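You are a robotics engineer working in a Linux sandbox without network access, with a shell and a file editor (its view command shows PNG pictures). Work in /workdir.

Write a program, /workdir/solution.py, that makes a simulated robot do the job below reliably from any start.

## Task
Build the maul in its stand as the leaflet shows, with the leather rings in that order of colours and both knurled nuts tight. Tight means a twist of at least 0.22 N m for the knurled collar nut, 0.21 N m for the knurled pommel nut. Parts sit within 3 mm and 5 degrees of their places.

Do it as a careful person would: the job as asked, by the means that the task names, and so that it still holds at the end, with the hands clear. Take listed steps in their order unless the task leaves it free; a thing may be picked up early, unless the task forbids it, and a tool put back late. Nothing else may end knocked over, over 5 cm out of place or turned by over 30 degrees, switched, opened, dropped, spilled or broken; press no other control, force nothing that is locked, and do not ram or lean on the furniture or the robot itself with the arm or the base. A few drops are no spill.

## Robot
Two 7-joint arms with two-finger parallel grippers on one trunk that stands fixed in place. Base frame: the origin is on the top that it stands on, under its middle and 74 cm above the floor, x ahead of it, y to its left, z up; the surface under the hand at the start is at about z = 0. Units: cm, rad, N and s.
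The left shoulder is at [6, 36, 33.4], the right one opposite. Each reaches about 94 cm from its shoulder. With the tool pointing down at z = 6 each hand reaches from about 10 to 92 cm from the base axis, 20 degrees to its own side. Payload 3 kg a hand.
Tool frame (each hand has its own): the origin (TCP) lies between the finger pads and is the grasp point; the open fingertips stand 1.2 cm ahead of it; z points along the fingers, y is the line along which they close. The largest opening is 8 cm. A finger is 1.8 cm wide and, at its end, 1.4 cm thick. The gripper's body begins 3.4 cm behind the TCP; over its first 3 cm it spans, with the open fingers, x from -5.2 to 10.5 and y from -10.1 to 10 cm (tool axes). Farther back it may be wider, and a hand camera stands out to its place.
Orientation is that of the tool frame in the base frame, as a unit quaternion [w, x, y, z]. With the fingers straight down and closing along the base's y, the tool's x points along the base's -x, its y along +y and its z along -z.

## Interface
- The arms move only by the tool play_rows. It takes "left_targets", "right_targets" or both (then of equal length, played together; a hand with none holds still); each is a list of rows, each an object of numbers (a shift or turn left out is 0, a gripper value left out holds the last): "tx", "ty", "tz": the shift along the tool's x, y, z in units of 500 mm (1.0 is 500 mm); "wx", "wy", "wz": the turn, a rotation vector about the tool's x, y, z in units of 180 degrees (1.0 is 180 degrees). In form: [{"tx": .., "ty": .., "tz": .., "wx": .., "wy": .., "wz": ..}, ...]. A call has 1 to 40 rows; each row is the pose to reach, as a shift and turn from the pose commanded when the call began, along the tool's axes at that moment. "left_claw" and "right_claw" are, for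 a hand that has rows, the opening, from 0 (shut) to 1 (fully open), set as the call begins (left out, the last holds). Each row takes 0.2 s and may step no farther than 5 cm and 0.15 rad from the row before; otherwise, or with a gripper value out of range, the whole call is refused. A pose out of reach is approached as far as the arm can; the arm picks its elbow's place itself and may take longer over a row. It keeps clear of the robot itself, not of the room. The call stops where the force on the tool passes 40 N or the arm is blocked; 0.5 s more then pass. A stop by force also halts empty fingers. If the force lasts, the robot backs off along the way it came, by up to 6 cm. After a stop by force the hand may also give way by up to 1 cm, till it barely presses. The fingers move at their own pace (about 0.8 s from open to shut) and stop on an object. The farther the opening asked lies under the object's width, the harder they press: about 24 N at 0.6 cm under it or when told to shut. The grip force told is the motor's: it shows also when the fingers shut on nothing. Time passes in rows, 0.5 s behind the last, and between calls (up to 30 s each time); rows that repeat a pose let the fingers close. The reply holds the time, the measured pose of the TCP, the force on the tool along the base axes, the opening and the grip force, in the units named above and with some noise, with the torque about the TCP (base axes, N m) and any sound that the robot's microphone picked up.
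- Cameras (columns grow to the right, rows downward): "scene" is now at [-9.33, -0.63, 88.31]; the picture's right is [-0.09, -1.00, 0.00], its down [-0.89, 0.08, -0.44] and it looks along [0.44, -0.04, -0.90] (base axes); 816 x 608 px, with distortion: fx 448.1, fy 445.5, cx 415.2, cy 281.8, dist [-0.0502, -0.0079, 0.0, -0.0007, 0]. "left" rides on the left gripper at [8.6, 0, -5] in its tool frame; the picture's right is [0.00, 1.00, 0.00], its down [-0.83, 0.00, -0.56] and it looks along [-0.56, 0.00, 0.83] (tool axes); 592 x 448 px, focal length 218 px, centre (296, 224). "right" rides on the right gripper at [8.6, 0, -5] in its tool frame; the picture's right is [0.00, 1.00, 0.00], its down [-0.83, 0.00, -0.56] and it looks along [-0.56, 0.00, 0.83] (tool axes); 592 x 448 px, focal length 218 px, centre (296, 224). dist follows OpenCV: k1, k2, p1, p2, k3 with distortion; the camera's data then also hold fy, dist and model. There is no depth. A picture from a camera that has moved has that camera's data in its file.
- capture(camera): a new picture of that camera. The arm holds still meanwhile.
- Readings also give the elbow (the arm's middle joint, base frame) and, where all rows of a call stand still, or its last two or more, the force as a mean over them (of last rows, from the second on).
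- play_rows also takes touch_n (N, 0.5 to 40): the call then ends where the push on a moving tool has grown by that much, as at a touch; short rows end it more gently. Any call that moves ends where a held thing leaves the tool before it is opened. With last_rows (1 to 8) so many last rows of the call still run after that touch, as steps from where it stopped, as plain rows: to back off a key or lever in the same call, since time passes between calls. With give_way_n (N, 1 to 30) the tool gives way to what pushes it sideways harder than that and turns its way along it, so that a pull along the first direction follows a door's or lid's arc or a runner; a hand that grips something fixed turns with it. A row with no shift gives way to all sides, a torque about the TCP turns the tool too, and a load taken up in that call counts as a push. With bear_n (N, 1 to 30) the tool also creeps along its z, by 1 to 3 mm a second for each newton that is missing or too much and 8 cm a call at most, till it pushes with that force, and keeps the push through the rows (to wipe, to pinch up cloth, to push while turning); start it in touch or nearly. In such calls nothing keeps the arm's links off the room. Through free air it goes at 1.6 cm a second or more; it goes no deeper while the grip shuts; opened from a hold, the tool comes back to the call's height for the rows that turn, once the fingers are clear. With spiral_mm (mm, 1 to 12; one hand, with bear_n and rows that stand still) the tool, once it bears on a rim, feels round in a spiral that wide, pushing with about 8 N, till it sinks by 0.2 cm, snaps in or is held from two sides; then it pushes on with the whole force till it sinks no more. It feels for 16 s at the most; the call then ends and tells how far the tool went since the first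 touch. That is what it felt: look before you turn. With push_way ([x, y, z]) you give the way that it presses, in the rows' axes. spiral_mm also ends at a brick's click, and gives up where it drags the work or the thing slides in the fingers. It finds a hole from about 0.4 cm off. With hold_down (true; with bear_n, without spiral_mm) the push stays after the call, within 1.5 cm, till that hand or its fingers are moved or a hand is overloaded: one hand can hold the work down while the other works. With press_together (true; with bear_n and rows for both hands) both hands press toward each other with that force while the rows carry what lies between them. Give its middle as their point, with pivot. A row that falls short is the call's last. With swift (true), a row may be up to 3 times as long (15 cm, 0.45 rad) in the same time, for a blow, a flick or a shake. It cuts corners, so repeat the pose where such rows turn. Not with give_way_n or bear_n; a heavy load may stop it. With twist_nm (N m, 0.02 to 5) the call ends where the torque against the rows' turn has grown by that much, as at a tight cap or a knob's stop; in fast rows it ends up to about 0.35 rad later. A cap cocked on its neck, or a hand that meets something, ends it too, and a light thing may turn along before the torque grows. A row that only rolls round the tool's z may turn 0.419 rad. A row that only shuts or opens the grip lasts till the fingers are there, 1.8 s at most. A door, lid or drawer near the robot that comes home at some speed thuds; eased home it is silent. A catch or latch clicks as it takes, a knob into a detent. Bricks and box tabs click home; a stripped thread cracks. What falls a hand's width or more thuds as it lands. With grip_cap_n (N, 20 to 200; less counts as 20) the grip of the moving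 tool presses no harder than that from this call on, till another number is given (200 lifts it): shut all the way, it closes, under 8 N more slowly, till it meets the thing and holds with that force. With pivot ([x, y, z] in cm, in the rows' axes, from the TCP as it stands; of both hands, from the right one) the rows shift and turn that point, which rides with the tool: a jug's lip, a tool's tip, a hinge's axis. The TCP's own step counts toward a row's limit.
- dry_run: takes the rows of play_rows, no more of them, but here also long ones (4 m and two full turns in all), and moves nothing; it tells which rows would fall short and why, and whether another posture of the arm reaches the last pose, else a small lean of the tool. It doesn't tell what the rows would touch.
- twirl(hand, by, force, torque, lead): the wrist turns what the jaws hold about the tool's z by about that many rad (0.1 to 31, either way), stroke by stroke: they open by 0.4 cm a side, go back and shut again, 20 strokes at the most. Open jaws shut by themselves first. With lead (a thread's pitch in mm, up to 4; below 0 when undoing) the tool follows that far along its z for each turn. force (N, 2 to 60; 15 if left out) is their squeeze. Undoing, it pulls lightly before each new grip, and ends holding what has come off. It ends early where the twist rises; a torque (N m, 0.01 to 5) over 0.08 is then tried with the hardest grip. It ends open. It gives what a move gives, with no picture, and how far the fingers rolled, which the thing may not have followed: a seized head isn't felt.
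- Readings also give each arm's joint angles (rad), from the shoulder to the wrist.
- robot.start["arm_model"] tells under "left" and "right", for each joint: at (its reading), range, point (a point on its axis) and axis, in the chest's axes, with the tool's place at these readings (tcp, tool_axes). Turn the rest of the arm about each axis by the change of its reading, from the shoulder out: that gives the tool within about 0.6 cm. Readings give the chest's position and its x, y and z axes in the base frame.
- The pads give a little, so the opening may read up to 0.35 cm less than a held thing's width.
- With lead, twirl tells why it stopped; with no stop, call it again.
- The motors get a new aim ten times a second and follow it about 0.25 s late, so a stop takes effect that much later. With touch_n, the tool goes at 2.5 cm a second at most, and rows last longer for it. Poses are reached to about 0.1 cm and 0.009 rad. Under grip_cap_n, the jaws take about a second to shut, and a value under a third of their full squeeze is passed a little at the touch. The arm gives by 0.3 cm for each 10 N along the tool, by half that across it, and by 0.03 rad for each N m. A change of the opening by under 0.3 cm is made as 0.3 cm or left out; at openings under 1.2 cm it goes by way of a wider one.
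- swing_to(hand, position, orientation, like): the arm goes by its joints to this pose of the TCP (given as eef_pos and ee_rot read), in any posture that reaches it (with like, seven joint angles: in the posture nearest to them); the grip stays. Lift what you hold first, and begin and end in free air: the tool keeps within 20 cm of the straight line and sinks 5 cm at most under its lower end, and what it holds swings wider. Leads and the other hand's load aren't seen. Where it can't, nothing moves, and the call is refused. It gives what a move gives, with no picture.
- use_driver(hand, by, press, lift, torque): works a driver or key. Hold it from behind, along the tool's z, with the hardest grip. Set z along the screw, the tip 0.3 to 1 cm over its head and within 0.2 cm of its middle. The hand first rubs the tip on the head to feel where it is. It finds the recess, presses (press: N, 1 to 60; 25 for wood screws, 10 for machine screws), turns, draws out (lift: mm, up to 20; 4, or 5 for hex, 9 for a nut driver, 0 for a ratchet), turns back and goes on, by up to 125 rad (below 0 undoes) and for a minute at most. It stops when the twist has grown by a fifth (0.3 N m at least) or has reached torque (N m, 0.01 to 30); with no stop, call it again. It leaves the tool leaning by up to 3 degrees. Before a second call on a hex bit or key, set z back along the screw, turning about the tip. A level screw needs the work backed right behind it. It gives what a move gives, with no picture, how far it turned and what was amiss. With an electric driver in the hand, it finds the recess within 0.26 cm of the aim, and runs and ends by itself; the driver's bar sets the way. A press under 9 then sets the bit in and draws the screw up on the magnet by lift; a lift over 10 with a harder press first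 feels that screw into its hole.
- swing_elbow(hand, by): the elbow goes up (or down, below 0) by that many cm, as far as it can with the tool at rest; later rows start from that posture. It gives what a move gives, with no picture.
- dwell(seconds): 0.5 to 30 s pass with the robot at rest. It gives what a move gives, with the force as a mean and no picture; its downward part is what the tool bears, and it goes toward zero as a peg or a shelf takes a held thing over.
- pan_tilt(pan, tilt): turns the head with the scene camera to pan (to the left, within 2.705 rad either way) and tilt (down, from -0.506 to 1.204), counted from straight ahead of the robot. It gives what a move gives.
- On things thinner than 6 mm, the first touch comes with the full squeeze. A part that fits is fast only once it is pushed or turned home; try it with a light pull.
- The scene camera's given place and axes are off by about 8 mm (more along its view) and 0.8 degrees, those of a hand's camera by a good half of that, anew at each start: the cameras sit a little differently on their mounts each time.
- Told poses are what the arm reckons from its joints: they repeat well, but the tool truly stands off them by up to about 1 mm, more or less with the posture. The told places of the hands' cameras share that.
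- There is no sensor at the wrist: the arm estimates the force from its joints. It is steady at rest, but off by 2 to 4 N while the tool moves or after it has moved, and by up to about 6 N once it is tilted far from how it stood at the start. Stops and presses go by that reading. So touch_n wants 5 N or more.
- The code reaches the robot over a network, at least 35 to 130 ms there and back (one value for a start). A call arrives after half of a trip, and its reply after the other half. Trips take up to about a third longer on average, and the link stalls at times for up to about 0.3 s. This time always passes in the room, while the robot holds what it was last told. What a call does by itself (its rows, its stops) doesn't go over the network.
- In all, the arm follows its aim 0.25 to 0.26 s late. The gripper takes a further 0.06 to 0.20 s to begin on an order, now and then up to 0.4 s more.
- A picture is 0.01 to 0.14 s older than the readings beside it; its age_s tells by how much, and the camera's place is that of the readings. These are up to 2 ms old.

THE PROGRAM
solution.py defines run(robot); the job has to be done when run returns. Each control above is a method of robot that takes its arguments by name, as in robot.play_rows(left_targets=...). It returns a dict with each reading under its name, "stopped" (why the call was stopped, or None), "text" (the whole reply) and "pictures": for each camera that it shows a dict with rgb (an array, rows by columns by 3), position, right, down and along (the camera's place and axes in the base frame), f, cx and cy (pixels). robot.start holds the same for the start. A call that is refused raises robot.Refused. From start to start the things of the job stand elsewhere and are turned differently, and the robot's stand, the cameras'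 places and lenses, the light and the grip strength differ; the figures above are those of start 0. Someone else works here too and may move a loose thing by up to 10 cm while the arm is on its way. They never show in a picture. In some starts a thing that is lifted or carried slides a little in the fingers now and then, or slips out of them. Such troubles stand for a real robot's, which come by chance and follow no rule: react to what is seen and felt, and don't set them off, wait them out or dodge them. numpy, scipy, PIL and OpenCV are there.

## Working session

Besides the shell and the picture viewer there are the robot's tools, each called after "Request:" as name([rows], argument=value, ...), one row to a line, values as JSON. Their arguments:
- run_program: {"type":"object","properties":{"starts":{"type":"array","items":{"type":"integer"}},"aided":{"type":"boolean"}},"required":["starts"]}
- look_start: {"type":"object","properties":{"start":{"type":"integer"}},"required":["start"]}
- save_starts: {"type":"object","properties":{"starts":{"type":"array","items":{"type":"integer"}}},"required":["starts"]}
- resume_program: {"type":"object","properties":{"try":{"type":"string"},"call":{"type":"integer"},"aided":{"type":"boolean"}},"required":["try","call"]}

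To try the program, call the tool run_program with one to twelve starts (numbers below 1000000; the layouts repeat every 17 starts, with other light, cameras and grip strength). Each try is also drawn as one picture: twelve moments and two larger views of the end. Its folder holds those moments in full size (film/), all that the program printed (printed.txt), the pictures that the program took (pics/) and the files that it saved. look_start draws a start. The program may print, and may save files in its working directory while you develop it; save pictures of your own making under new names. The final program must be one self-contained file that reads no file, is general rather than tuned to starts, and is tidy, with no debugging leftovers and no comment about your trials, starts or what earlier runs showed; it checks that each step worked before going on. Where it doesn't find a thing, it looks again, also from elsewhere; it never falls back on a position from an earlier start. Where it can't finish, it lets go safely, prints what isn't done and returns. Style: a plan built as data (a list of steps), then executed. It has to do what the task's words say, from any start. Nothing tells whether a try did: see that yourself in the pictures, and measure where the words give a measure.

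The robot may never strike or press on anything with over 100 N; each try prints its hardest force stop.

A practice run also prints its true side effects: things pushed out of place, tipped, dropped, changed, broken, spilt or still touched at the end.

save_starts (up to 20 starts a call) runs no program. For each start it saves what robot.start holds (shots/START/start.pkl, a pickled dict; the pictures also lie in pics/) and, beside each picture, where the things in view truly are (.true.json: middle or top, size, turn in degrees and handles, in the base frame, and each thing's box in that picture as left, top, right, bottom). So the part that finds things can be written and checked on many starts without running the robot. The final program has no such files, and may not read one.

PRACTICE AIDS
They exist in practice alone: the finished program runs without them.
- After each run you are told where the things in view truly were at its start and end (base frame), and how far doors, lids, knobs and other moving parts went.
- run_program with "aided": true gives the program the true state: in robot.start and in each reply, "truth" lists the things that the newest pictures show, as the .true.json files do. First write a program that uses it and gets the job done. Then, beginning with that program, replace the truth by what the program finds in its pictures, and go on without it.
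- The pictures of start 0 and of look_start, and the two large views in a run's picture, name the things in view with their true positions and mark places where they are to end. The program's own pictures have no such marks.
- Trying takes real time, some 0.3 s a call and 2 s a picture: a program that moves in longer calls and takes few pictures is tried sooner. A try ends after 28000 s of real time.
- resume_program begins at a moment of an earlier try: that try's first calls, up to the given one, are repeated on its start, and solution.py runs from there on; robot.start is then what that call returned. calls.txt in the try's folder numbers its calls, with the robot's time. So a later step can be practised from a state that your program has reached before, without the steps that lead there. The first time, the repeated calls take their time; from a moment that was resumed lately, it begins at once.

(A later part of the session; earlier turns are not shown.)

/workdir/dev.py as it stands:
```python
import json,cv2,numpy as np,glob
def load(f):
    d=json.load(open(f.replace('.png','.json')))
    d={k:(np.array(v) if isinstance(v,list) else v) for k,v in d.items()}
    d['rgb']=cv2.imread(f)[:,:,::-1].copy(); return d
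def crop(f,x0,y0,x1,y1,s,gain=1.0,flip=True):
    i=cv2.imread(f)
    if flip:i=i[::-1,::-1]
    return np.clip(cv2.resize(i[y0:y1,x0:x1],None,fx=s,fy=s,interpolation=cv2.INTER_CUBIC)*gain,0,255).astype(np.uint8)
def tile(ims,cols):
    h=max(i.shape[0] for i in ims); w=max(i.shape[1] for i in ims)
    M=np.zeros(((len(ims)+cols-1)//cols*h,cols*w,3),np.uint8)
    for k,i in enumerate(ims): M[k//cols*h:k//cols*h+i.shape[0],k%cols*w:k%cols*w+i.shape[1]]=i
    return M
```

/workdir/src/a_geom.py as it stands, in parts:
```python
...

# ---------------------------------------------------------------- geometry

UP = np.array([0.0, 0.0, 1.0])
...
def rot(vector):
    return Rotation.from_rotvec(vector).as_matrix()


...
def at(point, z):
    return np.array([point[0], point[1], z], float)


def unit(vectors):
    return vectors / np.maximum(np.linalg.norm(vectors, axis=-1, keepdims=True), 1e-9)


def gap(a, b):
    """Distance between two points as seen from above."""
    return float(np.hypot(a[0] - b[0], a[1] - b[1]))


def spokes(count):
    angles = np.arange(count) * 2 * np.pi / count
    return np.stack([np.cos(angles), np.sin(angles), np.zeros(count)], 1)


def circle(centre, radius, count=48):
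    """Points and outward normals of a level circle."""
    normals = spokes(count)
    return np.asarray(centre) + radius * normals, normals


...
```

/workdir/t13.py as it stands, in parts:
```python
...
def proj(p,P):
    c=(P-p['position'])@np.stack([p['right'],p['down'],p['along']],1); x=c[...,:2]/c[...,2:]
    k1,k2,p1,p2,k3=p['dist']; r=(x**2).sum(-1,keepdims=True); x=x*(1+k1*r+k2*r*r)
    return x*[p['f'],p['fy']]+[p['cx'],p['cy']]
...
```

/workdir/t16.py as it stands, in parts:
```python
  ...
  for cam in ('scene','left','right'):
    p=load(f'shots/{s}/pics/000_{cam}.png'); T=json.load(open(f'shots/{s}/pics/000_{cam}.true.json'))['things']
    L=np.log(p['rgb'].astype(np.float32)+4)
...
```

View /workdir/v/a.png

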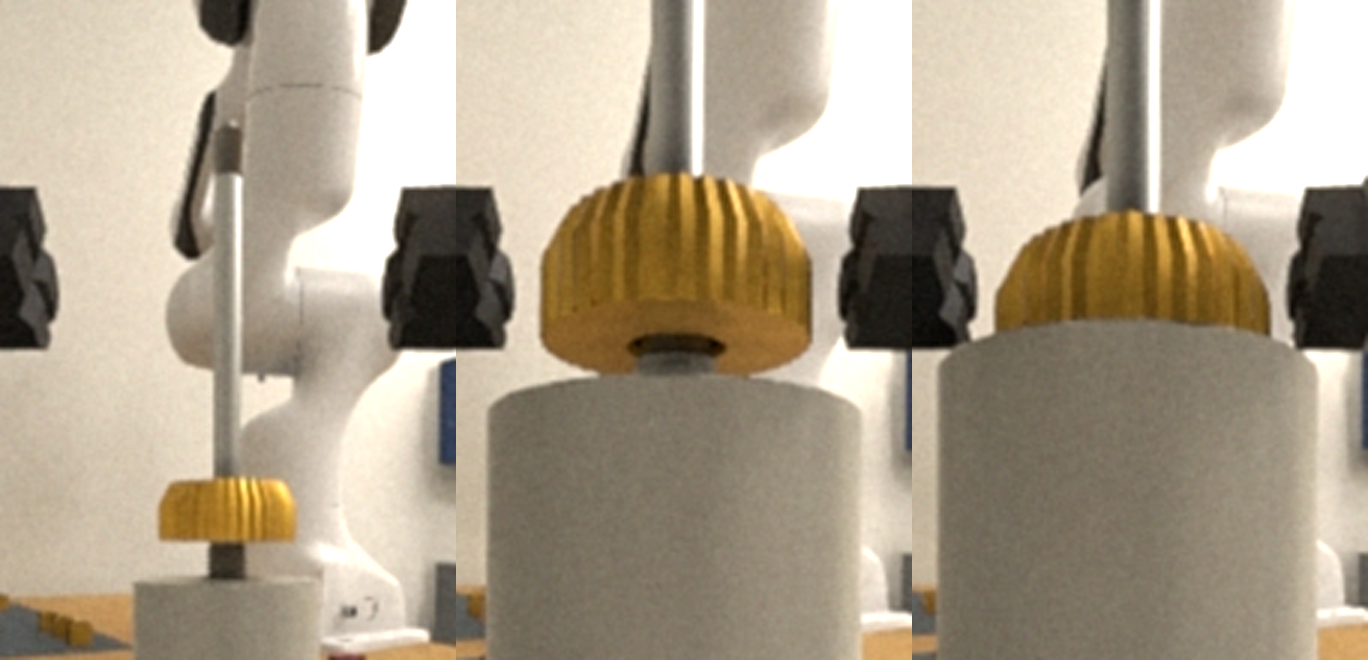

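```bash
cd /workdir && cat > src/0_head.py <<'EOF'
"""Builds the stacked leather maul in its stand. Lengths are in cm, angles in rad."""

from dataclasses import dataclass

import cv2
import numpy as np
from scipy.ndimage import maximum_filter
from scipy.optimize import least_squares
from scipy.sparse.csgraph import dijkstra
from scipy.spatial.transform import Rotation

# ---------------------------------------------------------------- the parts and the plan


@dataclass(frozen=True)
class Part:
    name: str
    colour: tuple   # lightness, red over green and green over blue: log ratios to the bench's mat
    profile: tuple  # (radius, height) pairs from the foot upward
    hole: float     # radius of the hole that shows on top
    grip: float     # height of the grasp point over the foot

    @property
    def radius(self):
        return max(radius for radius, _ in self.profile)

    @property
    def height(self):
        return self.profile[-1][1]


@dataclass(frozen=True)
class Step:
    action: str
    part: Part
    seat: float         # height at which the part's foot is to end
    twist: float = 0.0  # N m that count as tight


def leather_ring(shade, colour):
    return Part(shade + " leather ring", colour, ((1.6, 0), (1.6, 1.0)), 0.43, 1.35)


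WOOD, GREEN, BRASS = (0.38, 0.30, 0.45), (0.0, -0.42, 0.17), (0.25, 0.33, 0.97)

CORE = Part("core", (0.4, 0.08, 0.07), ((0.55, 1.0), (0.55, 8.6), (0.385, 8.6), (0.385, 20.4)), 0.0, 18.8)
WASHER = Part("brass washer", BRASS, ((2.4, 0), (2.4, 0.8)), 0.62, 1.35)
HEAD = Part("nylon head", (0.75, 0.10, 0.10), ((2.6, 0), (2.6, 6.0)), 0.62, 5.2)
COLLAR = Part("collar nut", BRASS, ((1.88, 0), (1.88, 1.05), (1.65, 1.6)), 0.62, 1.35)
BLACK = leather_ring("black", (-0.66, 0.11, 0.09))
CREAM = leather_ring("cream", (0.57, 0.17, 0.27))
BROWN = leather_ring("brown", (-0.21, 0.53, 0.44))
RED = leather_ring("red", (-0.29, 0.99, 0.12))
BUTT = Part("butt plate", (0.8, 0.08, 0.06), ((1.7, 0), (1.7, 0.8)), 0.43, 1.35)
POMMEL = Part("pommel nut", BRASS, ((1.42, 0), (1.42, 1.55), (1.15, 1.9), (0.6, 2.14), (0.1, 2.2)), 0.0, 1.5)

PLAN = [
    Step("insert", CORE, 1.2),
    Step("thread", WASHER, 2.2),
    Step("thread", HEAD, 3.0),
    Step("thread", COLLAR, 9.0),
    Step("tighten", COLLAR, 9.0, twist=0.22),
    Step("thread", BLACK, 10.6),
    Step("thread", CREAM, 11.6),
    Step("thread", BROWN, 12.6),
    Step("thread", BROWN, 13.6),
    Step("thread", RED, 14.6),
    Step("thread", BROWN, 15.6),
    Step("thread", BROWN, 16.6),
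    Step("thread", CREAM, 17.6),
    Step("thread", BLACK, 18.6),
    Step("thread", BUTT, 19.6),
    Step("thread", POMMEL, 20.4),
    Step("tighten", POMMEL, 20.4, twist=0.21),
]

FOOT_ACROSS, SOCKET_ACROSS, SOCKET_TOP, ROD_TIP = 3.4, 3.48, 2.0, 21.6

EOF
python3 - <<'EOF'
s=open('/workdir/src/a_geom.py').read()
s=s[s.index('# ---------------------------------------------------------------- geometry'):s.index('def circle(')]
s+='''def level_grid(centre, half, step):
    """Points on a level rectangle around a centre, as rows along x and columns along y."""
    x, y = (step * np.arange(-round(h / step), round(h / step) + 1) for h in np.broadcast_to(half, 2))
    return np.stack(np.meshgrid(x, y, [0.0], indexing="ij"), -1)[:, :, 0] + centre

'''
open('/workdir/src/a_geom.py','w').write(s)
EOF
cat > src/d_see.py <<'EOF'

# ---------------------------------------------------------------- outlines
# An outline is an array of edge points and their tangents, shaped (2, points, 3).


def placed(outline, origin, axes=np.eye(3)):
    points, tangents = outline @ axes.T
    return np.array([points + origin, tangents])


def joined(*outlines):
    return np.concatenate(outlines, 1)


def rim(radius, z, count=48):
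    return np.array([radius * spokes(count) + z * UP, np.cross(UP, spokes(count))])


def segment(start, end, spacing=0.25):
    start, end = np.array(start, float), np.array(end, float)
    shares = np.linspace(0.12, 0.88, int(np.linalg.norm(end - start) / spacing) + 1)[:, None]
    return np.array([start + shares * (end - start), np.ones_like(shares) * unit(end - start)])


def hexagon(across, z):
    """A level hexagon with one flat facing along x."""
    side = segment([across / 2, -across / 12 ** 0.5, z], [across / 2, across / 12 ** 0.5, z])
    return joined(*(placed(side, 0, rot(k * np.pi / 3 * UP)) for k in range(6)))


def stand_outline():
    corners = np.array([[1, 1, 0], [-1, 1, 0], [-1, -1, 0], [1, -1, 0]])
    bolts = [placed(rim(0.55, 1.75, 12), corner * [2.2, 4.77, 0]) for corner in corners]
    socket = placed(joined(hexagon(SOCKET_ACROSS, SOCKET_TOP), hexagon(5.4, SOCKET_TOP)), 0, rot(np.pi / 2 * UP))
    return joined(socket, *bolts)


def part_outline(part, eye):
    """The edges of a part that show from the eye, all in the part's own axes."""
    pieces = [hexagon(FOOT_ACROSS, 1.0)] if part is CORE else []
    rims = np.array([rim(radius, z) for radius, z in [(0, part.profile[0][1]), *part.profile, (0, part.height)]])
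    slopes = np.diff(rims[:, 0], axis=0)
    normals = unit(np.cross(rims[1:, 1], slopes))
    facing = ((eye - rims[1:, 0]) * normals).sum(-1) > 0
    creased = (normals[:-1] * normals[1:]).sum(-1) < 0.6
    for edge, shows in zip(rims[1:-1], (facing[:-1] != facing[1:]) | facing[:-1] & creased):
        if np.ptp(edge[0, :, 0]) > 2:
            pieces.append(edge[:, shows])
    for face, spoke in np.argwhere(facing != np.roll(facing, 1, 1)):
        pieces.append(segment(rims[face, 0, spoke], rims[face + 1, 0, spoke], 0.25 + part.height / 60))
    if part.hole and eye[2] > part.height:
        pieces.append(rim(part.hole, part.height, 20))
    return joined(*pieces)


# ---------------------------------------------------------------- seeing


def tone(rgb):
    """Lightness, red over green and green over blue, on a scale where the light is an offset."""
    return np.log(np.maximum(rgb, 0) + 4) @ np.array([[1 / 3, 1, 0], [1 / 3, -1, 1], [1 / 3, 0, -1]], np.float32)


def likeness(tones, colour):
    """From 1 where the tones match a colour to 0; vivid colours are given more leeway."""
    leeway = 0.07 + 0.12 * np.hypot(colour[1], colour[2])
    return np.exp(-0.5 * (((tones - colour) / [0.16 + leeway, leeway, leeway]) ** 2).sum(-1)).astype(np.float32)


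class View:
    """A picture and the pose of its camera, corrected by the way the camera sits on its mount."""

    FINGER_ROW = 286

    def __init__(self, picture, mount=np.zeros(6)):
        self.picture = picture
        self.rgb = np.asarray(picture["rgb"], np.float32)
        left, _, right = np.linalg.svd(np.stack([picture[key] for key in ("right", "down", "along")], 1))
        self.given = np.array(picture["position"]), left @ right
        self.on_hand = "dist" not in picture
        self.eye, self.axes = self.given
        self.correct(mount)

    def correct(self, mount):
        eye, axes = self.given
        self.eye, self.axes = eye + axes @ mount[:3], axes @ rot(mount[3:])

    def project(self, points):
        lens = self.picture
        local = (points - self.eye) @ self.axes
        flat = local[..., :2] / np.maximum(local[..., 2:], 0.1)
        if "dist" in lens:
            square = np.minimum((flat ** 2).sum(-1, keepdims=True), 2)
            flat = flat * (1 + lens["dist"][0] * square + lens["dist"][1] * square ** 2)
        return flat * [lens["f"], lens.get("fy", lens["f"])] + [lens["cx"] - 0.5, lens["cy"] - 0.5]

    def shows(self, points):
        """Which points lie in the picture, short of a hand's own fingers."""
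        pixels = self.project(points)
        height, width = self.rgb.shape[:2]
        return ((pixels > 2) & (pixels < [width - 3, self.FINGER_ROW if self.on_hand else height - 3])).all(-1)

    def sample(self, pixels):
        maps = np.clip(pixels, -9, 9999).astype(np.float32).reshape(-1, pixels.shape[-2], 2)
        colours = cv2.remap(self.rgb, maps, None, cv2.INTER_LINEAR, borderMode=cv2.BORDER_REPLICATE)
        return colours.reshape(*pixels.shape[:-1], 3)

    def on_level(self, point, z):
        """Where the line of sight through a point meets a level."""
        return self.eye + (point - self.eye) * (z - self.eye[2]) / (point[2] - self.eye[2])

    def flatten(self, grid):
        """Tones on a level grid as they would be in even light, and that light as told by mat and wood."""
        tones = tone(self.sample(self.project(grid)))
        seen = self.shows(grid)
        light = np.array([4.2, -0.05, 0.02])
        offsets = tones - np.where(tones[..., 1:].sum(-1, keepdims=True) > 0.35, WOOD, 0)
        for spread in ([0.7, 0.14, 0.18], [0.4, 0.06, 0.09]):
            plain = seen & (np.abs(offsets - light) < spread).all(-1)
            if plain.sum() > 50:
                light = np.median(offsets[plain], 0)
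        blur = 3.0 / gap(grid[0, 0], grid[0, 1])
        weight, shade = (cv2.GaussianBlur(np.float32(plain * values), None, blur)
                         for values in (1, offsets[..., 0] - light[0]))
        light = light + (shade / (weight + 0.05))[..., None] * [1, 0, 0]
        return np.where(seen[..., None], tones - light, 0), light

    def normals(self, points, tangents):
        """Pixels of outline points and the directions across the outline there."""
        pixels = self.project(points)
        along = unit(self.project(points + 0.01 * tangents) - pixels)
        return pixels, along[..., ::-1] * [1, -1]

    def contrast(self, points, tangents):
        """From 0 to 1: how plainly the picture has an edge at each outline point."""
        pixels, across = self.normals(points, tangents)
        one, other = (np.log(self.sample(pixels + side * across) + 10) for side in (-1.1, 1.1))
        step = ((one - other) ** 2).sum(-1)
        return step / (step + 0.04)

    def edges(self, outline, reach):
        """The strongest edge within reach pixels across each outline point, and the direction across."""
        pixels, across = self.normals(*outline)
        steps = np.arange(-reach - 1, reach + 1.01, 0.25)
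        lines = pixels[:, None] + steps[:, None] * across[:, None]
        colours = sum(self.sample(lines + side * across[:, None, ::-1] * [1, -1]) for side in (-1, 0, 1))
        slope = np.linalg.norm(colours[:, 8:] - colours[:, :-8], axis=2)
        near = np.abs(np.arange(slope.shape[1]) - slope.argmax(1)[:, None]) < 7
        weights = np.maximum(slope - 0.7 * slope.max(1, keepdims=True), 0) * near + 1e-9
        return pixels + (weights @ steps[4:-4] / weights.sum(1))[:, None] * across, across

    def search(self, outline, shifts):
        """The shift at which an outline best meets the picture's edges, and how well."""
        shifts = shifts.reshape(-1, 3)
        scores = self.contrast(outline[0] + shifts[:, None], outline[1]).mean(1)
        return scores.max(), shifts[scores.argmax()]


def fit(model, guess, spread, reaches=(3, 2, 2)):
    """Refine parameters, known to about their spread, until model's (view, outline) pairs lie on edges.

    Also gives the share of the outline points that then have an edge within a pixel."""
    guess = found = np.array(guess, float)
    for reach in reaches:
        edges = [view.edges(outline, reach) for view, outline in model(found)]

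        def misses(values):
            return np.concatenate([((view.project(outline[0]) - pixels) * across).sum(1)
                                   for (view, outline), (pixels, across) in zip(model(values), edges)])

        found = least_squares(lambda values: np.append(misses(values), 0.5 * (values - guess) / spread), found,
                              x_scale=spread, loss="cauchy", f_scale=reach / 4, max_nfev=25).x
    return found, float(np.mean(np.abs(misses(found)) < 1))


@dataclass
class Sighting:
    part: Part
    foot: np.ndarray
    score: float
    yaw: float = 0.0


def examine(view, part, foot, leeway):
    """Fit an upright part's outline within leeway of a foot position."""
    best = Sighting(part, foot, 0.0)
    step = np.linalg.norm(view.eye - foot) / view.picture["f"] * 1.5
    for yaw in np.arange(6) * np.pi / 18 if part is CORE else [0.0]:
        axes = rot(yaw * UP)
        outline = placed(part_outline(part, (view.eye - foot) @ axes), foot, axes)
        _, shift = view.search(outline, level_grid(0, leeway, max(step, leeway / 12)))
        score, shift = view.search(outline, level_grid(shift, step, step / 3))
        if score > best.score:
            best = Sighting(part, foot + shift, score, yaw)
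    return best


def top_colour(view, part, foot):
    radius, z = (1.25, 1.0) if part is CORE else ((part.radius + part.hole) / 2, part.height)
    return np.median(tone(view.sample(view.project(foot + rim(radius, z)[0]))), 0)


def find_parts(view, parts, centre, half):
    """Sightings of loose parts within a rectangle: patches of their colour that also have their outline."""
    step = 0.25
    grid = level_grid(at(centre, 1.0), half, step)
    tones, light = view.flatten(grid)
    distance = np.linalg.norm(level_grid(0, 5, step), axis=2)
    sightings = []
    for part in parts:
        radius = FOOT_ACROSS / 2 if part is CORE else part.radius
        inside, around = distance < radius, (distance > radius + 0.8) & (distance < radius + 1.8)
        patch = cv2.filter2D(likeness(tones, part.colour), -1, np.float32(inside / inside.sum() - around / around.sum()))
        peaks = np.argwhere((patch == maximum_filter(patch, 13)) & (patch > 0.12))
        for cell in sorted(map(tuple, peaks), key=lambda cell: -patch[cell])[:9]:
            middle = view.on_level(grid[cell], 1.0 if part is CORE else 0.7 * part.height)
            sighting = examine(view, part, at(middle, 0), 2.0 if part is HEAD else 1.2)
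            sighting.score *= likeness(top_colour(view, part, sighting.foot) - light[cell], part.colour) ** 0.3
            sightings.append(sighting)
    return sightings


def sift(sightings, wanted):
    """The best sightings, one to a place and no more of a part than are wanted."""
    wanted, kept = list(wanted), []
    taken = []
    for sighting in sorted(sightings, key=lambda sighting: -sighting.score):
        if sighting.score > 0.0 and all(gap(sighting.foot, other.foot) > 2.6 for other in taken):
            taken.append(sighting)
            if sighting.part in wanted:
                wanted.remove(sighting.part)
                kept.append(sighting)
    return kept


def find_stand(view):
    """Where the green stand lies amid the mat, or None."""
    step = 0.4
    grid = level_grid([40, 0, 1.5], (32, 70), step)
    tones, _ = view.flatten(grid)
    size = np.abs(level_grid(0, 9, step))[..., :2]
    inside, near, far = ((size < np.add([3.3, 5.7], margin)).all(-1) for margin in (0, 1, 3))
    green, mat = (cv2.filter2D(likeness(tones, colour), -1, np.float32(mask / mask.sum()))
                  for colour, mask in ((GREEN, inside), ((0, 0, 0), far & ~near)))
    score = green * np.minimum(mat, 0.4)
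    cell = np.unravel_index(score.argmax(), score.shape)
    return at(grid[cell], 0) if score[cell] > 0.08 else None
EOF
cat > vis.py <<'EOF'
for f in ('0_head','a_geom','d_see'): exec(open(f'/workdir/src/{f}.py').read())
from dev import *
np.set_printoptions(precision=2,suppress=True,linewidth=200)
PARTS=[CORE,WASHER,HEAD,COLLAR,BLACK,CREAM,BROWN,RED,BUTT,POMMEL]
ALL=[s.part for s in PLAN if s.action!='tighten']
def kind(name):
    for p in PARTS:
        if p.name in name and 'leaflet' not in name: return p
def draw(view,outs,box=None,s=3,gain=1.3,flip=False):
    i=np.clip(cv2.resize(view.rgb[:,:,::-1],None,fx=s,fy=s,interpolation=cv2.INTER_CUBIC)*gain,0,255).astype(np.uint8).copy()
    for o in outs:
        for u in view.project(o[0]):
            if abs(u).max()<5000: cv2.circle(i,tuple(((u+.5)*s-.5).round().astype(int)),1,(0,0,255),-1)
    if box is not None: x0,y0,x1,y1=[max(int(b),0) for b in box]; i=i[y0*s:y1*s,x0*s:x1*s]
    return i[::-1,::-1] if flip else i
def so(view,g):
    A=rot(g.yaw*UP); return placed(part_outline(g.part,(view.eye-g.foot)@A),g.foot,A)
EOF
cat > t17.py <<'EOF'
exec(open('vis.py').read())
import os,time,collections,sys
good=collections.defaultdict(list); bad=collections.defaultdict(list); cols=collections.defaultdict(list)
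t0=time.time()
for s in sorted(map(int,os.listdir('shots')))[::2]:
    v=View(load(f'shots/{s}/pics/000_scene.png')); T=json.load(open(f'shots/{s}/pics/000_scene.true.json'))['things']
    T=[(kind(t['name']),np.array(t['centre'])) for t in T if kind(t['name'])]
    S=find_stand(v)
    if S is None: print(s,'no stand'); continue
    G=find_parts(v,PARTS,S+[-1,-3,0],(36,45))
    K=sift(G,ALL*9); miss=[]
    for p,c in T:
        m=[g for g in K if g.part is p and gap(g.foot,c)<3.5]
        if m: good[p.name].append(m[0].score)
        else: miss.append((p.name[:6],c[:2],[(g.part.name[:6],round(float(g.score),2)) for g in G if gap(g.foot,c)<3.5]))
    fp=[]
    for g in K:
        if not any(g.part is p and gap(g.foot,c)<3.5 for p,c in T):
            bad[g.part.name].append(g.score)
            if g.score>.5: fp.append((g.part.name[:6],(g.foot-S)[:2].round(0),round(float(g.score),2)))
    print(s,s%17,S[:2],len(T),'miss',miss,'fp',fp)
print(time.time()-t0)
for p in PARTS: print(p.name,np.percentile(good[p.name],[0,5,50]),np.sort(bad[p.name])[::-1][:6])
EOF
python3 t17.py
```

```text
0 0 [36.   3.6] 15 miss [] fp [('pommel', array([ 20., -14.]), 0.72), ('butt p', array([17., 20.]), 0.58), ('brown ', array([ 30., -32.]), 0.52), ('butt p', array([28., 23.]), 0.51)]
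2 2 [31.2  9.2] 15 miss [('core', array([26.7, 39.9]), [])] fp [('brown ', array([ 30., -38.]), 0.57), ('brown ', array([ 30., -43.]), 0.55), ('nylon ', array([ 2., 39.]), 0.54), ('brown ', array([ 29., -32.]), 0.54), ('nylon ', array([24., -9.]), 0.54), ('black ', array([ 0., 42.]), 0.52), ('cream ', array([ 28., -16.]), 0.51)]
4 4 [36.   4.8] 15 miss [] fp [('butt p', array([ 15., -29.]), 0.65), ('pommel', array([ 19., -23.]), 0.59), ('butt p', array([15., 10.]), 0.56), ('butt p', array([-8., 26.]), 0.5)]
6 6 [36.8  6.4] 15 miss [('collar', array([ 24.9, -15.6]), [('brass ', 0.52), ('collar', 0.85), ('pommel', 0.88)])] fp [('pommel', array([-11., -20.]), 0.88), ('butt p', array([18., 21.]), 0.59), ('nylon ', array([ 25., -11.]), 0.54), ('cream ', array([ 28., -16.]), 0.52), ('butt p', array([-31., -32.]), 0.5)]
8 8 [35.2  9.2] 15 miss [] fp [('butt p', array([ 17., -20.]), 0.67), ('butt p', array([16., 19.]), 0.59), ('butt p', array([15.,  7.]), 0.57), ('brown ', array([ 28., -40.]), 0.53)]
10 10 [34.4  4. ] 15 miss [('collar', array([33.9, 18.9]), [('brass ', 0.6), ('collar', 0.84), ('pommel', 0.85)])] fp [('pommel', array([-1., 14.]), 0.85), ('butt p', array([ 15., -23.]), 0.69), ('butt p', array([18., 14.]), 0.58), ('brown ', array([ 28., -37.]), 0.56)]
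12 12 [34.4 11.6] 14 miss [('collar', array([28.3, 19.1]), [('brass ', 0.64), ('collar', 0.83), ('pommel', 0.86)])] fp [('pommel', array([-7.,  5.]), 0.86), ('butt p', array([ 15., -16.]), 0.69), ('butt p', array([15., 23.]), 0.59), ('brown ', array([ 29., -38.]), 0.56), ('butt p', array([ 8., 33.]), 0.55), ('butt p', array([15., -4.]), 0.53), ('core', array([ 23., -10.]), 0.51), ('cream ', array([ 26., -13.]), 0.51), ('butt p', array([ 23., -15.]), 0.5), ('pommel', array([ 18., -10.]), 0.5), ('brown ', array([ 29., -33.]), 0.5)]
14 14 [28.8 10.8] 15 miss [] fp [('butt p', array([ 18., -22.]), 0.64), ('butt p', array([16., 17.]), 0.58), ('brown ', array([ 29., -38.]), 0.53), ('brown ', array([ 29., -42.]), 0.52), ('brown ', array([ 29., -31.]), 0.52)]
16 16 [34.8 41.2] 15 miss [('core', array([25. , 52.8]), []), ('brass ', array([35.3, 70.4]), [('nylon ', 0.33)]), ('red le', array([18.8, 48.1]), []), ('butt p', array([38.5, 60.5]), []), ('pommel', array([42.8, 70.7]), [])] fp [('butt p', array([ 15., -18.]), 0.65), ('black ', array([27., 31.]), 0.65), ('black ', array([34., 37.]), 0.57), ('black ', array([-18.,  36.]), 0.56)]
18 1 [36.4  5.6] 15 miss [('collar', array([29.4, 24.6]), [('brass ', 0.58), ('collar', 0.87), ('pommel', 0.87)])] fp [('pommel', array([-6., 20.]), 0.87), ('butt p', array([ 34., -34.]), 0.67), ('cream ', array([ 28., -24.]), 0.57), ('nylon ', array([ 27., -20.]), 0.55), ('butt p', array([18., 15.]), 0.54), ('brown ', array([ 29., -38.]), 0.51)]
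20 3 [35.6  4.4] 15 miss [('collar', array([32.9, 16. ]), [('brass ', 0.57), ('collar', 0.86), ('pommel', 0.9)])] fp [('pommel', array([-2., 11.]), 0.9), ('butt p', array([ 15., -26.]), 0.66), ('butt p', array([ 15., -14.]), 0.55), ('butt p', array([16., 12.]), 0.55), ('brown ', array([ 29., -37.]), 0.53), ('pommel', array([ 18., -20.]), 0.52)]
22 5 [35.2  4.8] 15 miss [('collar', array([38.9, 23.9]), [('brass ', 0.62), ('collar', 0.82), ('pommel', 0.85)])] fp [('pommel', array([ 4., 20.]), 0.85), ('butt p', array([17., 16.]), 0.56), ('brown ', array([ 28., -42.]), 0.55)]
24 7 [34.4  4.8] 15 miss [] fp [('butt p', array([ 15., -17.]), 0.68), ('butt p', array([16., 22.]), 0.59), ('brown ', array([ 29., -33.]), 0.51)]
26 9 [25.2  6. ] 15 miss [('nylon ', array([22.5, 38.4]), [('core', 0.4)]), ('collar', array([26.3, 25.2]), [('brass ', 0.66), ('brass ', 0.03), ('collar', 0.83), ('pommel', 0.85)])] fp [('pommel', array([ 1., 21.]), 0.85), ('butt p', array([17., 20.]), 0.6), ('brown ', array([ 28., -33.]), 0.57), ('pommel', array([ 19., -14.]), 0.5)]
28 11 [35.6  9.2] 15 miss [('collar', array([44.3, 13.6]), [('brass ', 0.58), ('collar', 0.76), ('pommel', 0.78)])] fp [('pommel', array([9., 4.]), 0.78), ('butt p', array([ 17., -13.]), 0.62), ('butt p', array([17., 26.]), 0.56), ('butt p', array([28., 30.]), 0.52), ('pommel', array([20., -7.]), 0.51), ('cream ', array([ 28., -10.]), 0.5)]
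30 13 [34.4  3.6] 15 miss [('collar', array([14.2,  7.4]), [('brass ', 0.64), ('collar', 0.79), ('pommel', 0.82)])] fp [('pommel', array([-21.,   3.]), 0.82), ('butt p', array([ 17., -20.]), 0.66), ('butt p', array([17., 18.]), 0.56), ('butt p', array([-2., 33.]), 0.54), ('brown ', array([ 28., -40.]), 0.52), ('brown ', array([ 28., -37.]), 0.51)]
32 15 [34.   9.2] 15 miss [('collar', array([21.5, 22. ]), [('brass ', 0.64), ('collar', 0.87), ('pommel', 0.87)])] fp [('pommel', array([-14.,  13.]), 0.87), ('butt p', array([16., 20.]), 0.57), ('butt p', array([ 25., -17.]), 0.52), ('brown ', array([ 29., -37.]), 0.5)]
34 0 [33.2  6.4] 15 miss [('collar', array([35.1, -7.6]), [('brass ', 0.55), ('collar', 0.84), ('pommel', 0.86)])] fp [('pommel', array([  0., -12.]), 0.86), ('pommel', array([ 20., -13.]), 0.59), ('butt p', array([16., 20.]), 0.58), ('brown ', array([ 29., -39.]), 0.56), ('butt p', array([ 6., 19.]), 0.56), ('butt p', array([-29., -33.]), 0.52)]
36 2 [31.6 10.8] 15 miss [] fp [('butt p', array([ 16., -18.]), 0.63), ('butt p', array([16., 22.]), 0.58)]
501 8 [33.2  8.8] 15 miss [] fp [('butt p', array([16., 20.]), 0.62), ('nylon ', array([ 24., -11.]), 0.55), ('brown ', array([ 28., -40.]), 0.54), ('butt p', array([26., 22.]), 0.52), ('butt p', array([15., 12.]), 0.5)]
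503 10 [33.2  6.4] 15 miss [('red le', array([ 46.8, -32.2]), []), ('brown ', array([ 38.8, -20.7]), []), ('cream ', array([ 32.8, -34.9]), []), ('collar', array([33.9, 18.9]), [('brass ', 0.53), ('collar', 0.81), ('pommel', 0.86)])] fp [('red le', array([ 10., -36.]), 0.94), ('brown ', array([  3., -25.]), 0.87), ('pommel', array([-2., 14.]), 0.86), ('cream ', array([ -3., -39.]), 0.85), ('butt p', array([17., 14.]), 0.59), ('butt p', array([28., 16.]), 0.52), ('brown ', array([ 28., -40.]), 0.52), ('cream ', array([ 26., -23.]), 0.51), ('brown ', array([ 27., -33.]), 0.5)]
505 12 [36.4 15.6] 15 miss [('collar', array([28.3, 19.1]), [('brass ', 0.64), ('collar', 0.85), ('pommel', 0.87)]), ('pommel', array([22.4, 42.2]), [('core', 0.29), ('core', 0.27)])] fp [('pommel', array([-7.,  5.]), 0.87), ('butt p', array([ 15., -16.]), 0.65), ('butt p', array([16., 24.]), 0.59), ('brown ', array([ 30., -38.]), 0.55), ('butt p', array([16., -3.]), 0.52), ('butt p', array([ 8., 34.]), 0.52)]
507 14 [29.6  8.4] 15 miss [] fp [('butt p', array([ 18., -22.]), 0.63), ('butt p', array([16., 17.]), 0.59), ('brown ', array([ 29., -42.]), 0.51), ('butt p', array([-2., 15.]), 0.51)]
509 16 [35.6 46. ] 13 miss [('core', array([25. , 52.8]), []), ('brown ', array([27.3, 39.5]), [('core', 0.39)])] fp [('butt p', array([ 14., -19.]), 0.64), ('black ', array([-12.,  31.]), 0.61), ('butt p', array([12., 21.]), 0.59), ('butt p', array([22., 27.]), 0.51), ('brown ', array([ 28., -32.]), 0.51), ('nylon ', array([ 27., -16.]), 0.51), ('butt p', array([14., -7.]), 0.5)]
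511 1 [37.2  3.6] 15 miss [] fp [('butt p', array([ 18., -25.]), 0.64), ('butt p', array([18., 15.]), 0.54), ('brown ', array([ 30., -42.]), 0.53)]
513 3 [37.6  4. ] 15 miss [('collar', array([32.9, 16. ]), [('brass ', 0.61), ('collar', 0.89), ('pommel', 0.89)])] fp [('pommel', array([-2., 12.]), 0.89), ('butt p', array([ 15., -26.]), 0.65), ('butt p', array([17., 13.]), 0.56), ('brown ', array([ 29., -38.]), 0.53)]
515 5 [36.4  4. ] 15 miss [('brass ', array([41. , 31.3]), [('brass ', 0.81), ('collar', 0.33), ('pommel', 0.83), ('pommel', 0.34)])] fp [('pommel', array([ 6., 26.]), 0.83), ('butt p', array([17., 16.]), 0.56), ('brown ', array([ 29., -37.]), 0.54), ('brown ', array([ 29., -42.]), 0.52)]
517 7 [34.4  5.6] 15 miss [('collar', array([43.7, 25.5]), [('brass ', 0.55), ('collar', 0.74), ('pommel', 0.78)])] fp [('pommel', array([ 9., 21.]), 0.78), ('butt p', array([16., 23.]), 0.63), ('butt p', array([ 27., -10.]), 0.61), ('butt p', array([27., 25.]), 0.54), ('brown ', array([ 29., -38.]), 0.53), ('pommel', array([ 19., -11.]), 0.52), ('brown ', array([ 29., -33.]), 0.51), ('cream ', array([ 27., -15.]), 0.51), ('cream ', array([31., -8.]), 0.5), ('nylon ', array([24., 22.]), 0.5)]
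519 9 [26.4  5.6] 15 miss [('nylon ', array([22.5, 38.4]), [('core', 0.41), ('cream ', 0.39)]), ('collar', array([26.3, 25.2]), [('brass ', 0.55), ('collar', 0.77), ('pommel', 0.82)])] fp [('pommel', array([ 1., 21.]), 0.82), ('butt p', array([16., 19.]), 0.57), ('brown ', array([ 28., -31.]), 0.52), ('brown ', array([ 29., -40.]), 0.51), ('butt p', array([26., 22.]), 0.51), ('butt p', array([16., -7.]), 0.5)]
900001 4 [32.4  3.6] 15 miss [('black ', array([42.9,  0.9]), []), ('brown ', array([ 36.1, -10.3]), []), ('brown ', array([37. , -3.5]), []), ('brown ', array([ 36.3, -33.2]), []), ('cream ', array([45., -9.]), []), ('black ', array([ 40.3, -27.8]), []), ('butt p', array([45.5, 29.2]), [])] fp [('butt p', array([10., 24.]), 0.95), ('black ', array([ 7., -4.]), 0.95), ('cream ', array([  9., -13.]), 0.94), ('black ', array([  4., -32.]), 0.94), ('brown ', array([  0., -37.]), 0.93), ('brown ', array([ 1., -8.]), 0.9), ('brown ', array([  0., -15.]), 0.89), ('butt p', array([ 15., -29.]), 0.7), ('butt p', array([14., 10.]), 0.59), ('butt p', array([25., 11.]), 0.51), ('butt p', array([-8., 25.]), 0.51)]
900003 6 [35.2  4.8] 15 miss [('collar', array([ 24.9, -15.6]), [('brass ', 0.59), ('collar', 0.89), ('pommel', 0.89)])] fp [('pommel', array([-10., -20.]), 0.89), ('butt p', array([ 17., -18.]), 0.64), ('butt p', array([18., 21.]), 0.58), ('butt p', array([29., 23.]), 0.52)]
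900005 8 [37.2  8.4] 15 miss [('nylon ', array([35.4, 44.3]), [('core', 0.33), ('cream ', 0.37)])] fp [('butt p', array([16., 20.]), 0.6), ('butt p', array([16.,  8.]), 0.58), ('butt p', array([ 25., -19.]), 0.55), ('nylon ', array([ 25., -11.]), 0.54), ('brown ', array([ 29., -38.]), 0.53), ('brown ', array([ 29., -42.]), 0.52), ('brown ', array([ 29., -34.]), 0.5)]
900007 10 [34.8  5.6] 15 miss [('collar', array([33.9, 18.9]), [('brass ', 0.57), ('collar', 0.83), ('pommel', 0.85)])] fp [('pommel', array([-1., 14.]), 0.85), ('butt p', array([ 16., -24.]), 0.68), ('butt p', array([18., 14.]), 0.55), ('brown ', array([ 28., -30.]), 0.55), ('brown ', array([ 29., -37.]), 0.51), ('brown ', array([ 28., -41.]), 0.51)]
900009 12 [34.8 14.4] 14 miss [('collar', array([28.3, 19.1]), [('brass ', 0.61), ('collar', 0.82), ('pommel', 0.84)])] fp [('pommel', array([-7.,  5.]), 0.84), ('butt p', array([ 15., -16.]), 0.7), ('butt p', array([15., 24.]), 0.61), ('brown ', array([ 30., -39.]), 0.57), ('nylon ', array([23., -7.]), 0.54), ('butt p', array([26., 27.]), 0.53), ('brown ', array([ 29., -42.]), 0.52), ('pommel', array([ 18., -10.]), 0.51)]
900011 14 [31.2 10. ] 15 miss [] fp [('butt p', array([ 18., -22.]), 0.66), ('butt p', array([16., 17.]), 0.61), ('brown ', array([ 30., -42.]), 0.54), ('brown ', array([ 29., -37.]), 0.53)]
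900013 16 [36.4 47.2] 13 miss [('core', array([25. , 52.8]), []), ('brass ', array([35.3, 70.4]), []), ('brown ', array([27.2, 39.6]), []), ('brown ', array([41.7, 50.8]), []), ('butt p', array([38.5, 60.5]), []), ('pommel', array([42.8, 70.7]), [])] fp [('butt p', array([ 3., 17.]), 0.93), ('brass ', array([-0., 27.]), 0.9), ('brown ', array([6., 7.]), 0.87), ('butt p', array([ 15., -19.]), 0.67), ('black ', array([-13.,  30.]), 0.64), ('pommel', array([ 8., 28.]), 0.62), ('butt p', array([12., 22.]), 0.61), ('black ', array([ 1., 30.]), 0.54), ('cream ', array([34., 28.]), 0.54), ('butt p', array([12., 15.]), 0.53), ('butt p', array([23., 29.]), 0.53), ('cream ', array([25., 11.]), 0.52), ('nylon ', array([23., -8.]), 0.51), ('brown ', array([ 30., -43.]), 0.51)]
900015 1 [35.6  4.4] 15 miss [('collar', array([29.4, 24.6]), [('brass ', 0.61), ('collar', 0.87), ('pommel', 0.89)])] fp [('pommel', array([-6., 20.]), 0.89), ('butt p', array([18., 14.]), 0.56)]
900017 3 [36.   4.4] 15 miss [('collar', array([32.9, 16. ]), [('brass ', 0.62), ('collar', 0.9), ('pommel', 0.9)])] fp [('pommel', array([-2., 12.]), 0.9), ('butt p', array([ 15., -26.]), 0.63), ('butt p', array([17., 13.]), 0.56), ('brown ', array([ 30., -33.]), 0.53)]
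900019 5 [36.4  5.2] 15 miss [('collar', array([38.9, 23.9]), [('brass ', 0.59), ('collar', 0.81), ('pommel', 0.84)])] fp [('pommel', array([ 3., 20.]), 0.84), ('butt p', array([17., 16.]), 0.59)]
17.135194301605225
core [0.73 0.74 0.8 ] [0.51 0.5  0.49 0.49 0.48 0.48]
brass washer [0.76 0.8  0.95] [0.9  0.26 0.24 0.23]
nylon head [0.55 0.75 0.85] [0.55 0.55 0.54 0.54 0.54 0.54]
collar nut [0.78 0.79 0.84] [0.4  0.39 0.22 0.19 0.18 0.18]
black leather ring [0.69 0.85 0.92] [0.95 0.94 0.65 0.64 0.61 0.57]
cream leather ring [0.79 0.83 0.95] [0.94 0.85 0.57 0.54 0.52 0.52]
brown leather ring [0.83 0.85 0.87] [0.93 0.9  0.89 0.87 0.87 0.57]
red leather ring [0.59 0.65 0.92] [0.94 0.01]
butt plate [0.86 0.9  0.94] [0.95 0.93 0.7  0.7  0.69 0.69]
pommel nut [0.77 0.79 0.91] [0.9  0.9  0.89 0.89 0.89 0.88]
```

```bash
cd /workdir && python3 - <<'EOF'
s=open('src/d_see.py').read()
s=s.replace('''        one, other = (np.log(self.sample(pixels + side * across) + 10) for side in (-1.1, 1.1))
        step = ((one - other) ** 2).sum(-1)
        return step / (step + 0.04)
''','''        colours = np.log([self.sample(pixels + side * across) + 10 for side in (-1, -3, 1, 3)])
        narrow, wide = ((colours[:2] - colours[2:]) ** 2).sum(-1)
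        return narrow / (narrow + 0.1 * wide + 0.02)
''')
s=s.replace('''def top_colour(view, part, foot):
    radius, z = (1.25, 1.0) if part is CORE else ((part.radius + part.hole) / 2, part.height)
    return np.median(tone(view.sample(view.project(foot + rim(radius, z)[0]))), 0)
''','''def looks_like(view, part, foot, light):
    """From 0 to 1: whether the top has the part's colour, and a hole where it should have one."""
    radius, z = (1.25, 1.0) if part is CORE else ((part.radius + part.hole) / 2, part.height)
    top, middle = (np.median(tone(view.sample(view.project(foot + rim(r, z)[0]))), 0) for r in (radius, 0.15))
    dark = np.clip((top[0] - middle[0]) / 0.3, 0, 1)
    hole = 1.0 if part in (CORE, BLACK) else dark if part.hole else 1 - dark
    return likeness(top - light, part.colour) ** 0.3 * (0.6 + 0.4 * hole)
''')
s=s.replace("likeness(top_colour(view, part, sighting.foot) - light[cell], part.colour) ** 0.3","looks_like(view, part, sighting.foot, light[cell])")
open('src/d_see.py','w').write(s)
EOF
cat > t17.py <<'EOF'
exec(open('vis.py').read())
import os,time,collections,sys
good=collections.defaultdict(list); bad=collections.defaultdict(list); ims=[]
t0=time.time()
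for s in sorted(map(int,os.listdir('shots'))):
  for cam in sys.argv[1:]:
    v=View(load(f'shots/{s}/pics/000_{cam}.png')); T=json.load(open(f'shots/{s}/pics/000_{cam}.true.json'))['things']
    T=[(kind(t['name']),np.array(t['centre']),t['box']) for t in T if kind(t['name']) and 'box' in t]
    S=find_stand(View(load(f'shots/{s}/pics/000_scene.png')))
    if S is None: print(s,'no stand'); continue
    G=find_parts(v,PARTS,S+[-1,-3,0],(36,45))
    K=sift(G,ALL*9)
    def hit(g,p,b):
        u=v.project(g.foot+UP*p.height/2); return g.part is p and b[0]-2<u[0]<b[2]+2 and b[1]-2<u[1]<b[3]+2
    def crop_(u,txt):
        u=u.astype(int); i=cv2.getRectSubPix(v.picture['rgb'][:,:,::-1].copy(),(50,50),tuple(map(float,u))); i=cv2.resize(i,None,fx=3,fy=3,interpolation=cv2.INTER_CUBIC)
        i=np.clip(i*1.4,0,255).astype(np.uint8); cv2.putText(i,txt,(1,12),0,.4,(0,0,255),1); ims.append(i)
    for p,c,b in T:
        m=[g for g in K if hit(g,p,b)]; sc=m[0].score if m else 0
        if v.shows(at(c,0)): 
            good[p.name].append(sc)
            if sc<.5 and s%17!=16: crop_(np.array([b[0]+b[2],b[1]+b[3]])/2 if p is not CORE else v.project(at(c,0)),f'{s} miss {p.name[:6]} {sc:.2f}')
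    for g in K:
        if not any(hit(g,p,b) for p,c,b in T):
            bad[g.part.name].append(g.score)
            if g.score>.5: crop_(v.project(g.foot),f'{s} FP {g.part.name[:6]} {g.score:.2f}')
print(time.time()-t0,len(ims))
for p in PARTS: print(p.name,len(good[p.name]),np.percentile(good[p.name],[5,10,25,50]),np.sort(bad[p.name])[::-1][:6])
cv2.imwrite('v/a.png',tile(ims[:70],10))
EOF
python3 t17.py scene
```

```text
33 no stand
40.835153579711914 39
core 75 [0.39 0.69 0.74 0.76] [0.5  0.48 0.47 0.47 0.47 0.46]
brass washer 75 [0.75 0.78 0.81 0.83] [0.18]
nylon head 74 [0.   0.56 0.7  0.75] [0.46 0.44 0.44 0.43 0.42 0.42]
collar nut 76 [0.   0.67 0.71 0.75] [0.15 0.13]
black leather ring 152 [0.73 0.79 0.82 0.84] [0.57 0.56 0.52 0.51 0.49 0.47]
cream leather ring 152 [0.78 0.79 0.81 0.82] [0.44 0.44 0.44 0.43 0.43 0.43]
brown leather ring 303 [0.75 0.76 0.78 0.8 ] [0.53 0.52 0.51 0.5  0.5  0.5 ]
red leather ring 73 [0.65 0.76 0.78 0.8 ] [0.02 0.01 0.01 0.01 0.01]
butt plate 75 [0.8  0.81 0.82 0.83] [0.51 0.49 0.44 0.42 0.42 0.4 ]
pommel nut 73 [0.55 0.68 0.72 0.75] [0.74 0.72 0.72 0.69 0.67 0.67]
```

View /workdir/v/a.png

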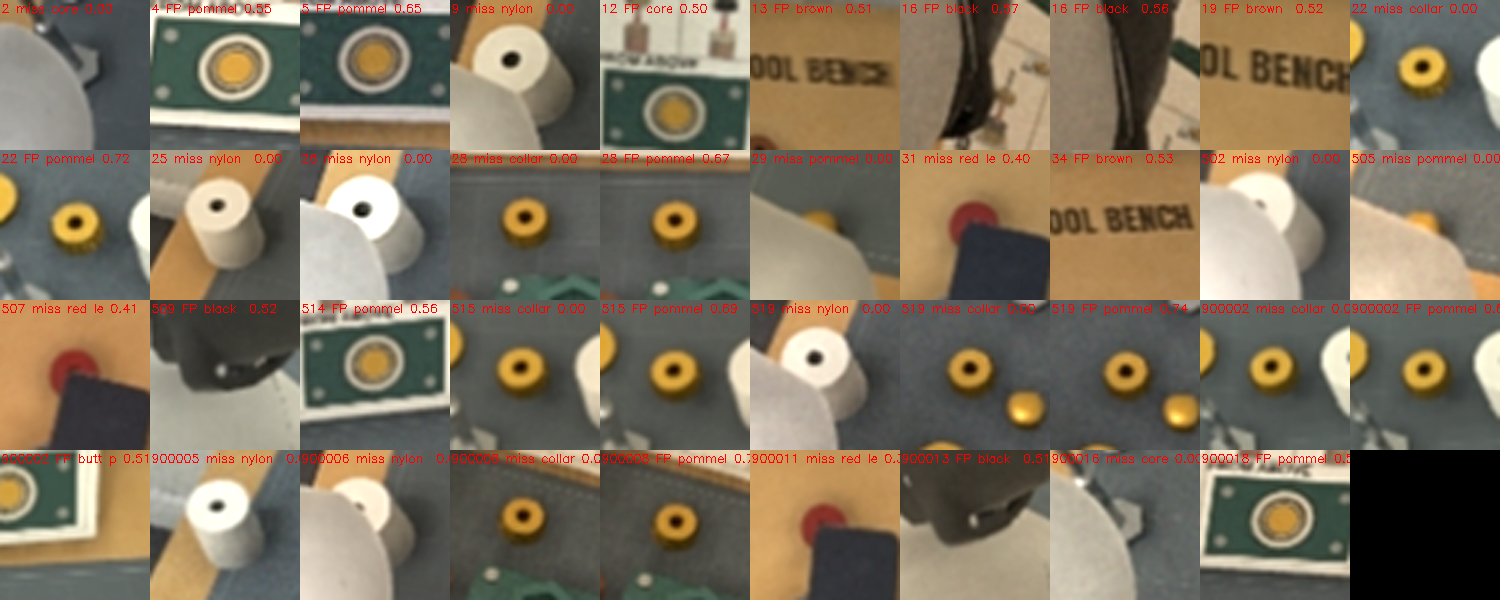

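```bash
cd /workdir && python3 - <<'EOF'
s=open('src/d_see.py').read()
s=s.replace('''    radius, z = (1.25, 1.0) if part is CORE else ((part.radius + part.hole) / 2, part.height)
    top, middle = (np.median(tone(view.sample(view.project(foot + rim(r, z)[0]))), 0) for r in (radius, 0.15))
    dark = np.clip((top[0] - middle[0]) / 0.3, 0, 1)
''','''    radius, z = (1.25, 1.0) if part is CORE else (0.65 * part.radius, part.height)
    top, middle = (tone(view.sample(view.project(foot + rim(r, z)[0]))) for r in (radius, 0.25))
    top = np.median(top, 0)
    dark = np.clip((top[0] - np.percentile(middle[:, 0], 20)) / 0.3, 0, 1)
''')
s=s.replace("inside / inside.sum() - around / around.sum()","inside / inside.sum() - 0.7 * around / around.sum()")
open('src/d_see.py','w').write(s)
EOF
python3 t17.py scene; cp v/a.png v/b.png; python3 t17.py left right
```

```text
33 no stand
40.111783266067505 40
core 75 [0.66 0.7  0.74 0.76] [0.48 0.47 0.47 0.47 0.46 0.46]
brass washer 75 [0.76 0.78 0.81 0.83] [0.15 0.11]
nylon head 74 [0.   0.   0.68 0.75] [0.46 0.46 0.45 0.45 0.45 0.44]
collar nut 76 [0.69 0.7  0.73 0.76] [0.17 0.15 0.15 0.14 0.14 0.13]
black leather ring 152 [0.69 0.78 0.81 0.84] [0.56 0.56 0.55 0.52 0.49 0.49]
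cream leather ring 152 [0.78 0.79 0.81 0.82] [0.44 0.44 0.44 0.43 0.43 0.43]
brown leather ring 303 [0.75 0.76 0.78 0.8 ] [0.52 0.52 0.52 0.51 0.51 0.51]
red leather ring 73 [0.69 0.76 0.78 0.8 ] [0.02 0.01 0.01 0.01 0.01]
butt plate 75 [0.8  0.81 0.82 0.83] [0.52 0.49 0.44 0.44 0.43 0.43]
pommel nut 73 [0.4  0.53 0.59 0.64] [0.57 0.49 0.46 0.44 0.39 0.38]
33 no stand
33 no stand
65.0609438419342 108
core 41 [0.   0.   0.   0.63] [0.49 0.49 0.49 0.49 0.49 0.49]
brass washer 45 [0.62 0.7  0.76 0.82] [0.32]
nylon head 27 [0.   0.   0.   0.72] [0.51 0.51 0.47 0.46 0.45 0.44]
collar nut 36 [0.59 0.67 0.73 0.77] [0.25 0.22 0.18 0.18 0.03 0.03]
black leather ring 80 [0.49 0.6  0.66 0.75] [0.71 0.43 0.4  0.38 0.35 0.34]
cream leather ring 33 [0.09 0.63 0.72 0.81] [0.72 0.69 0.69 0.69 0.68 0.65]
brown leather ring 155 [0.58 0.62 0.68 0.74] [0.63 0.54 0.54 0.53 0.51 0.48]
red leather ring 18 [0.64 0.67 0.74 0.76] [0.31 0.26 0.26 0.26 0.22 0.21]
butt plate 38 [0.   0.   0.74 0.77] [0.68 0.63 0.58 0.55 0.53 0.52]
pommel nut 38 [0.51 0.53 0.59 0.67] [0.78 0.77 0.74 0.74 0.73 0.72]
```

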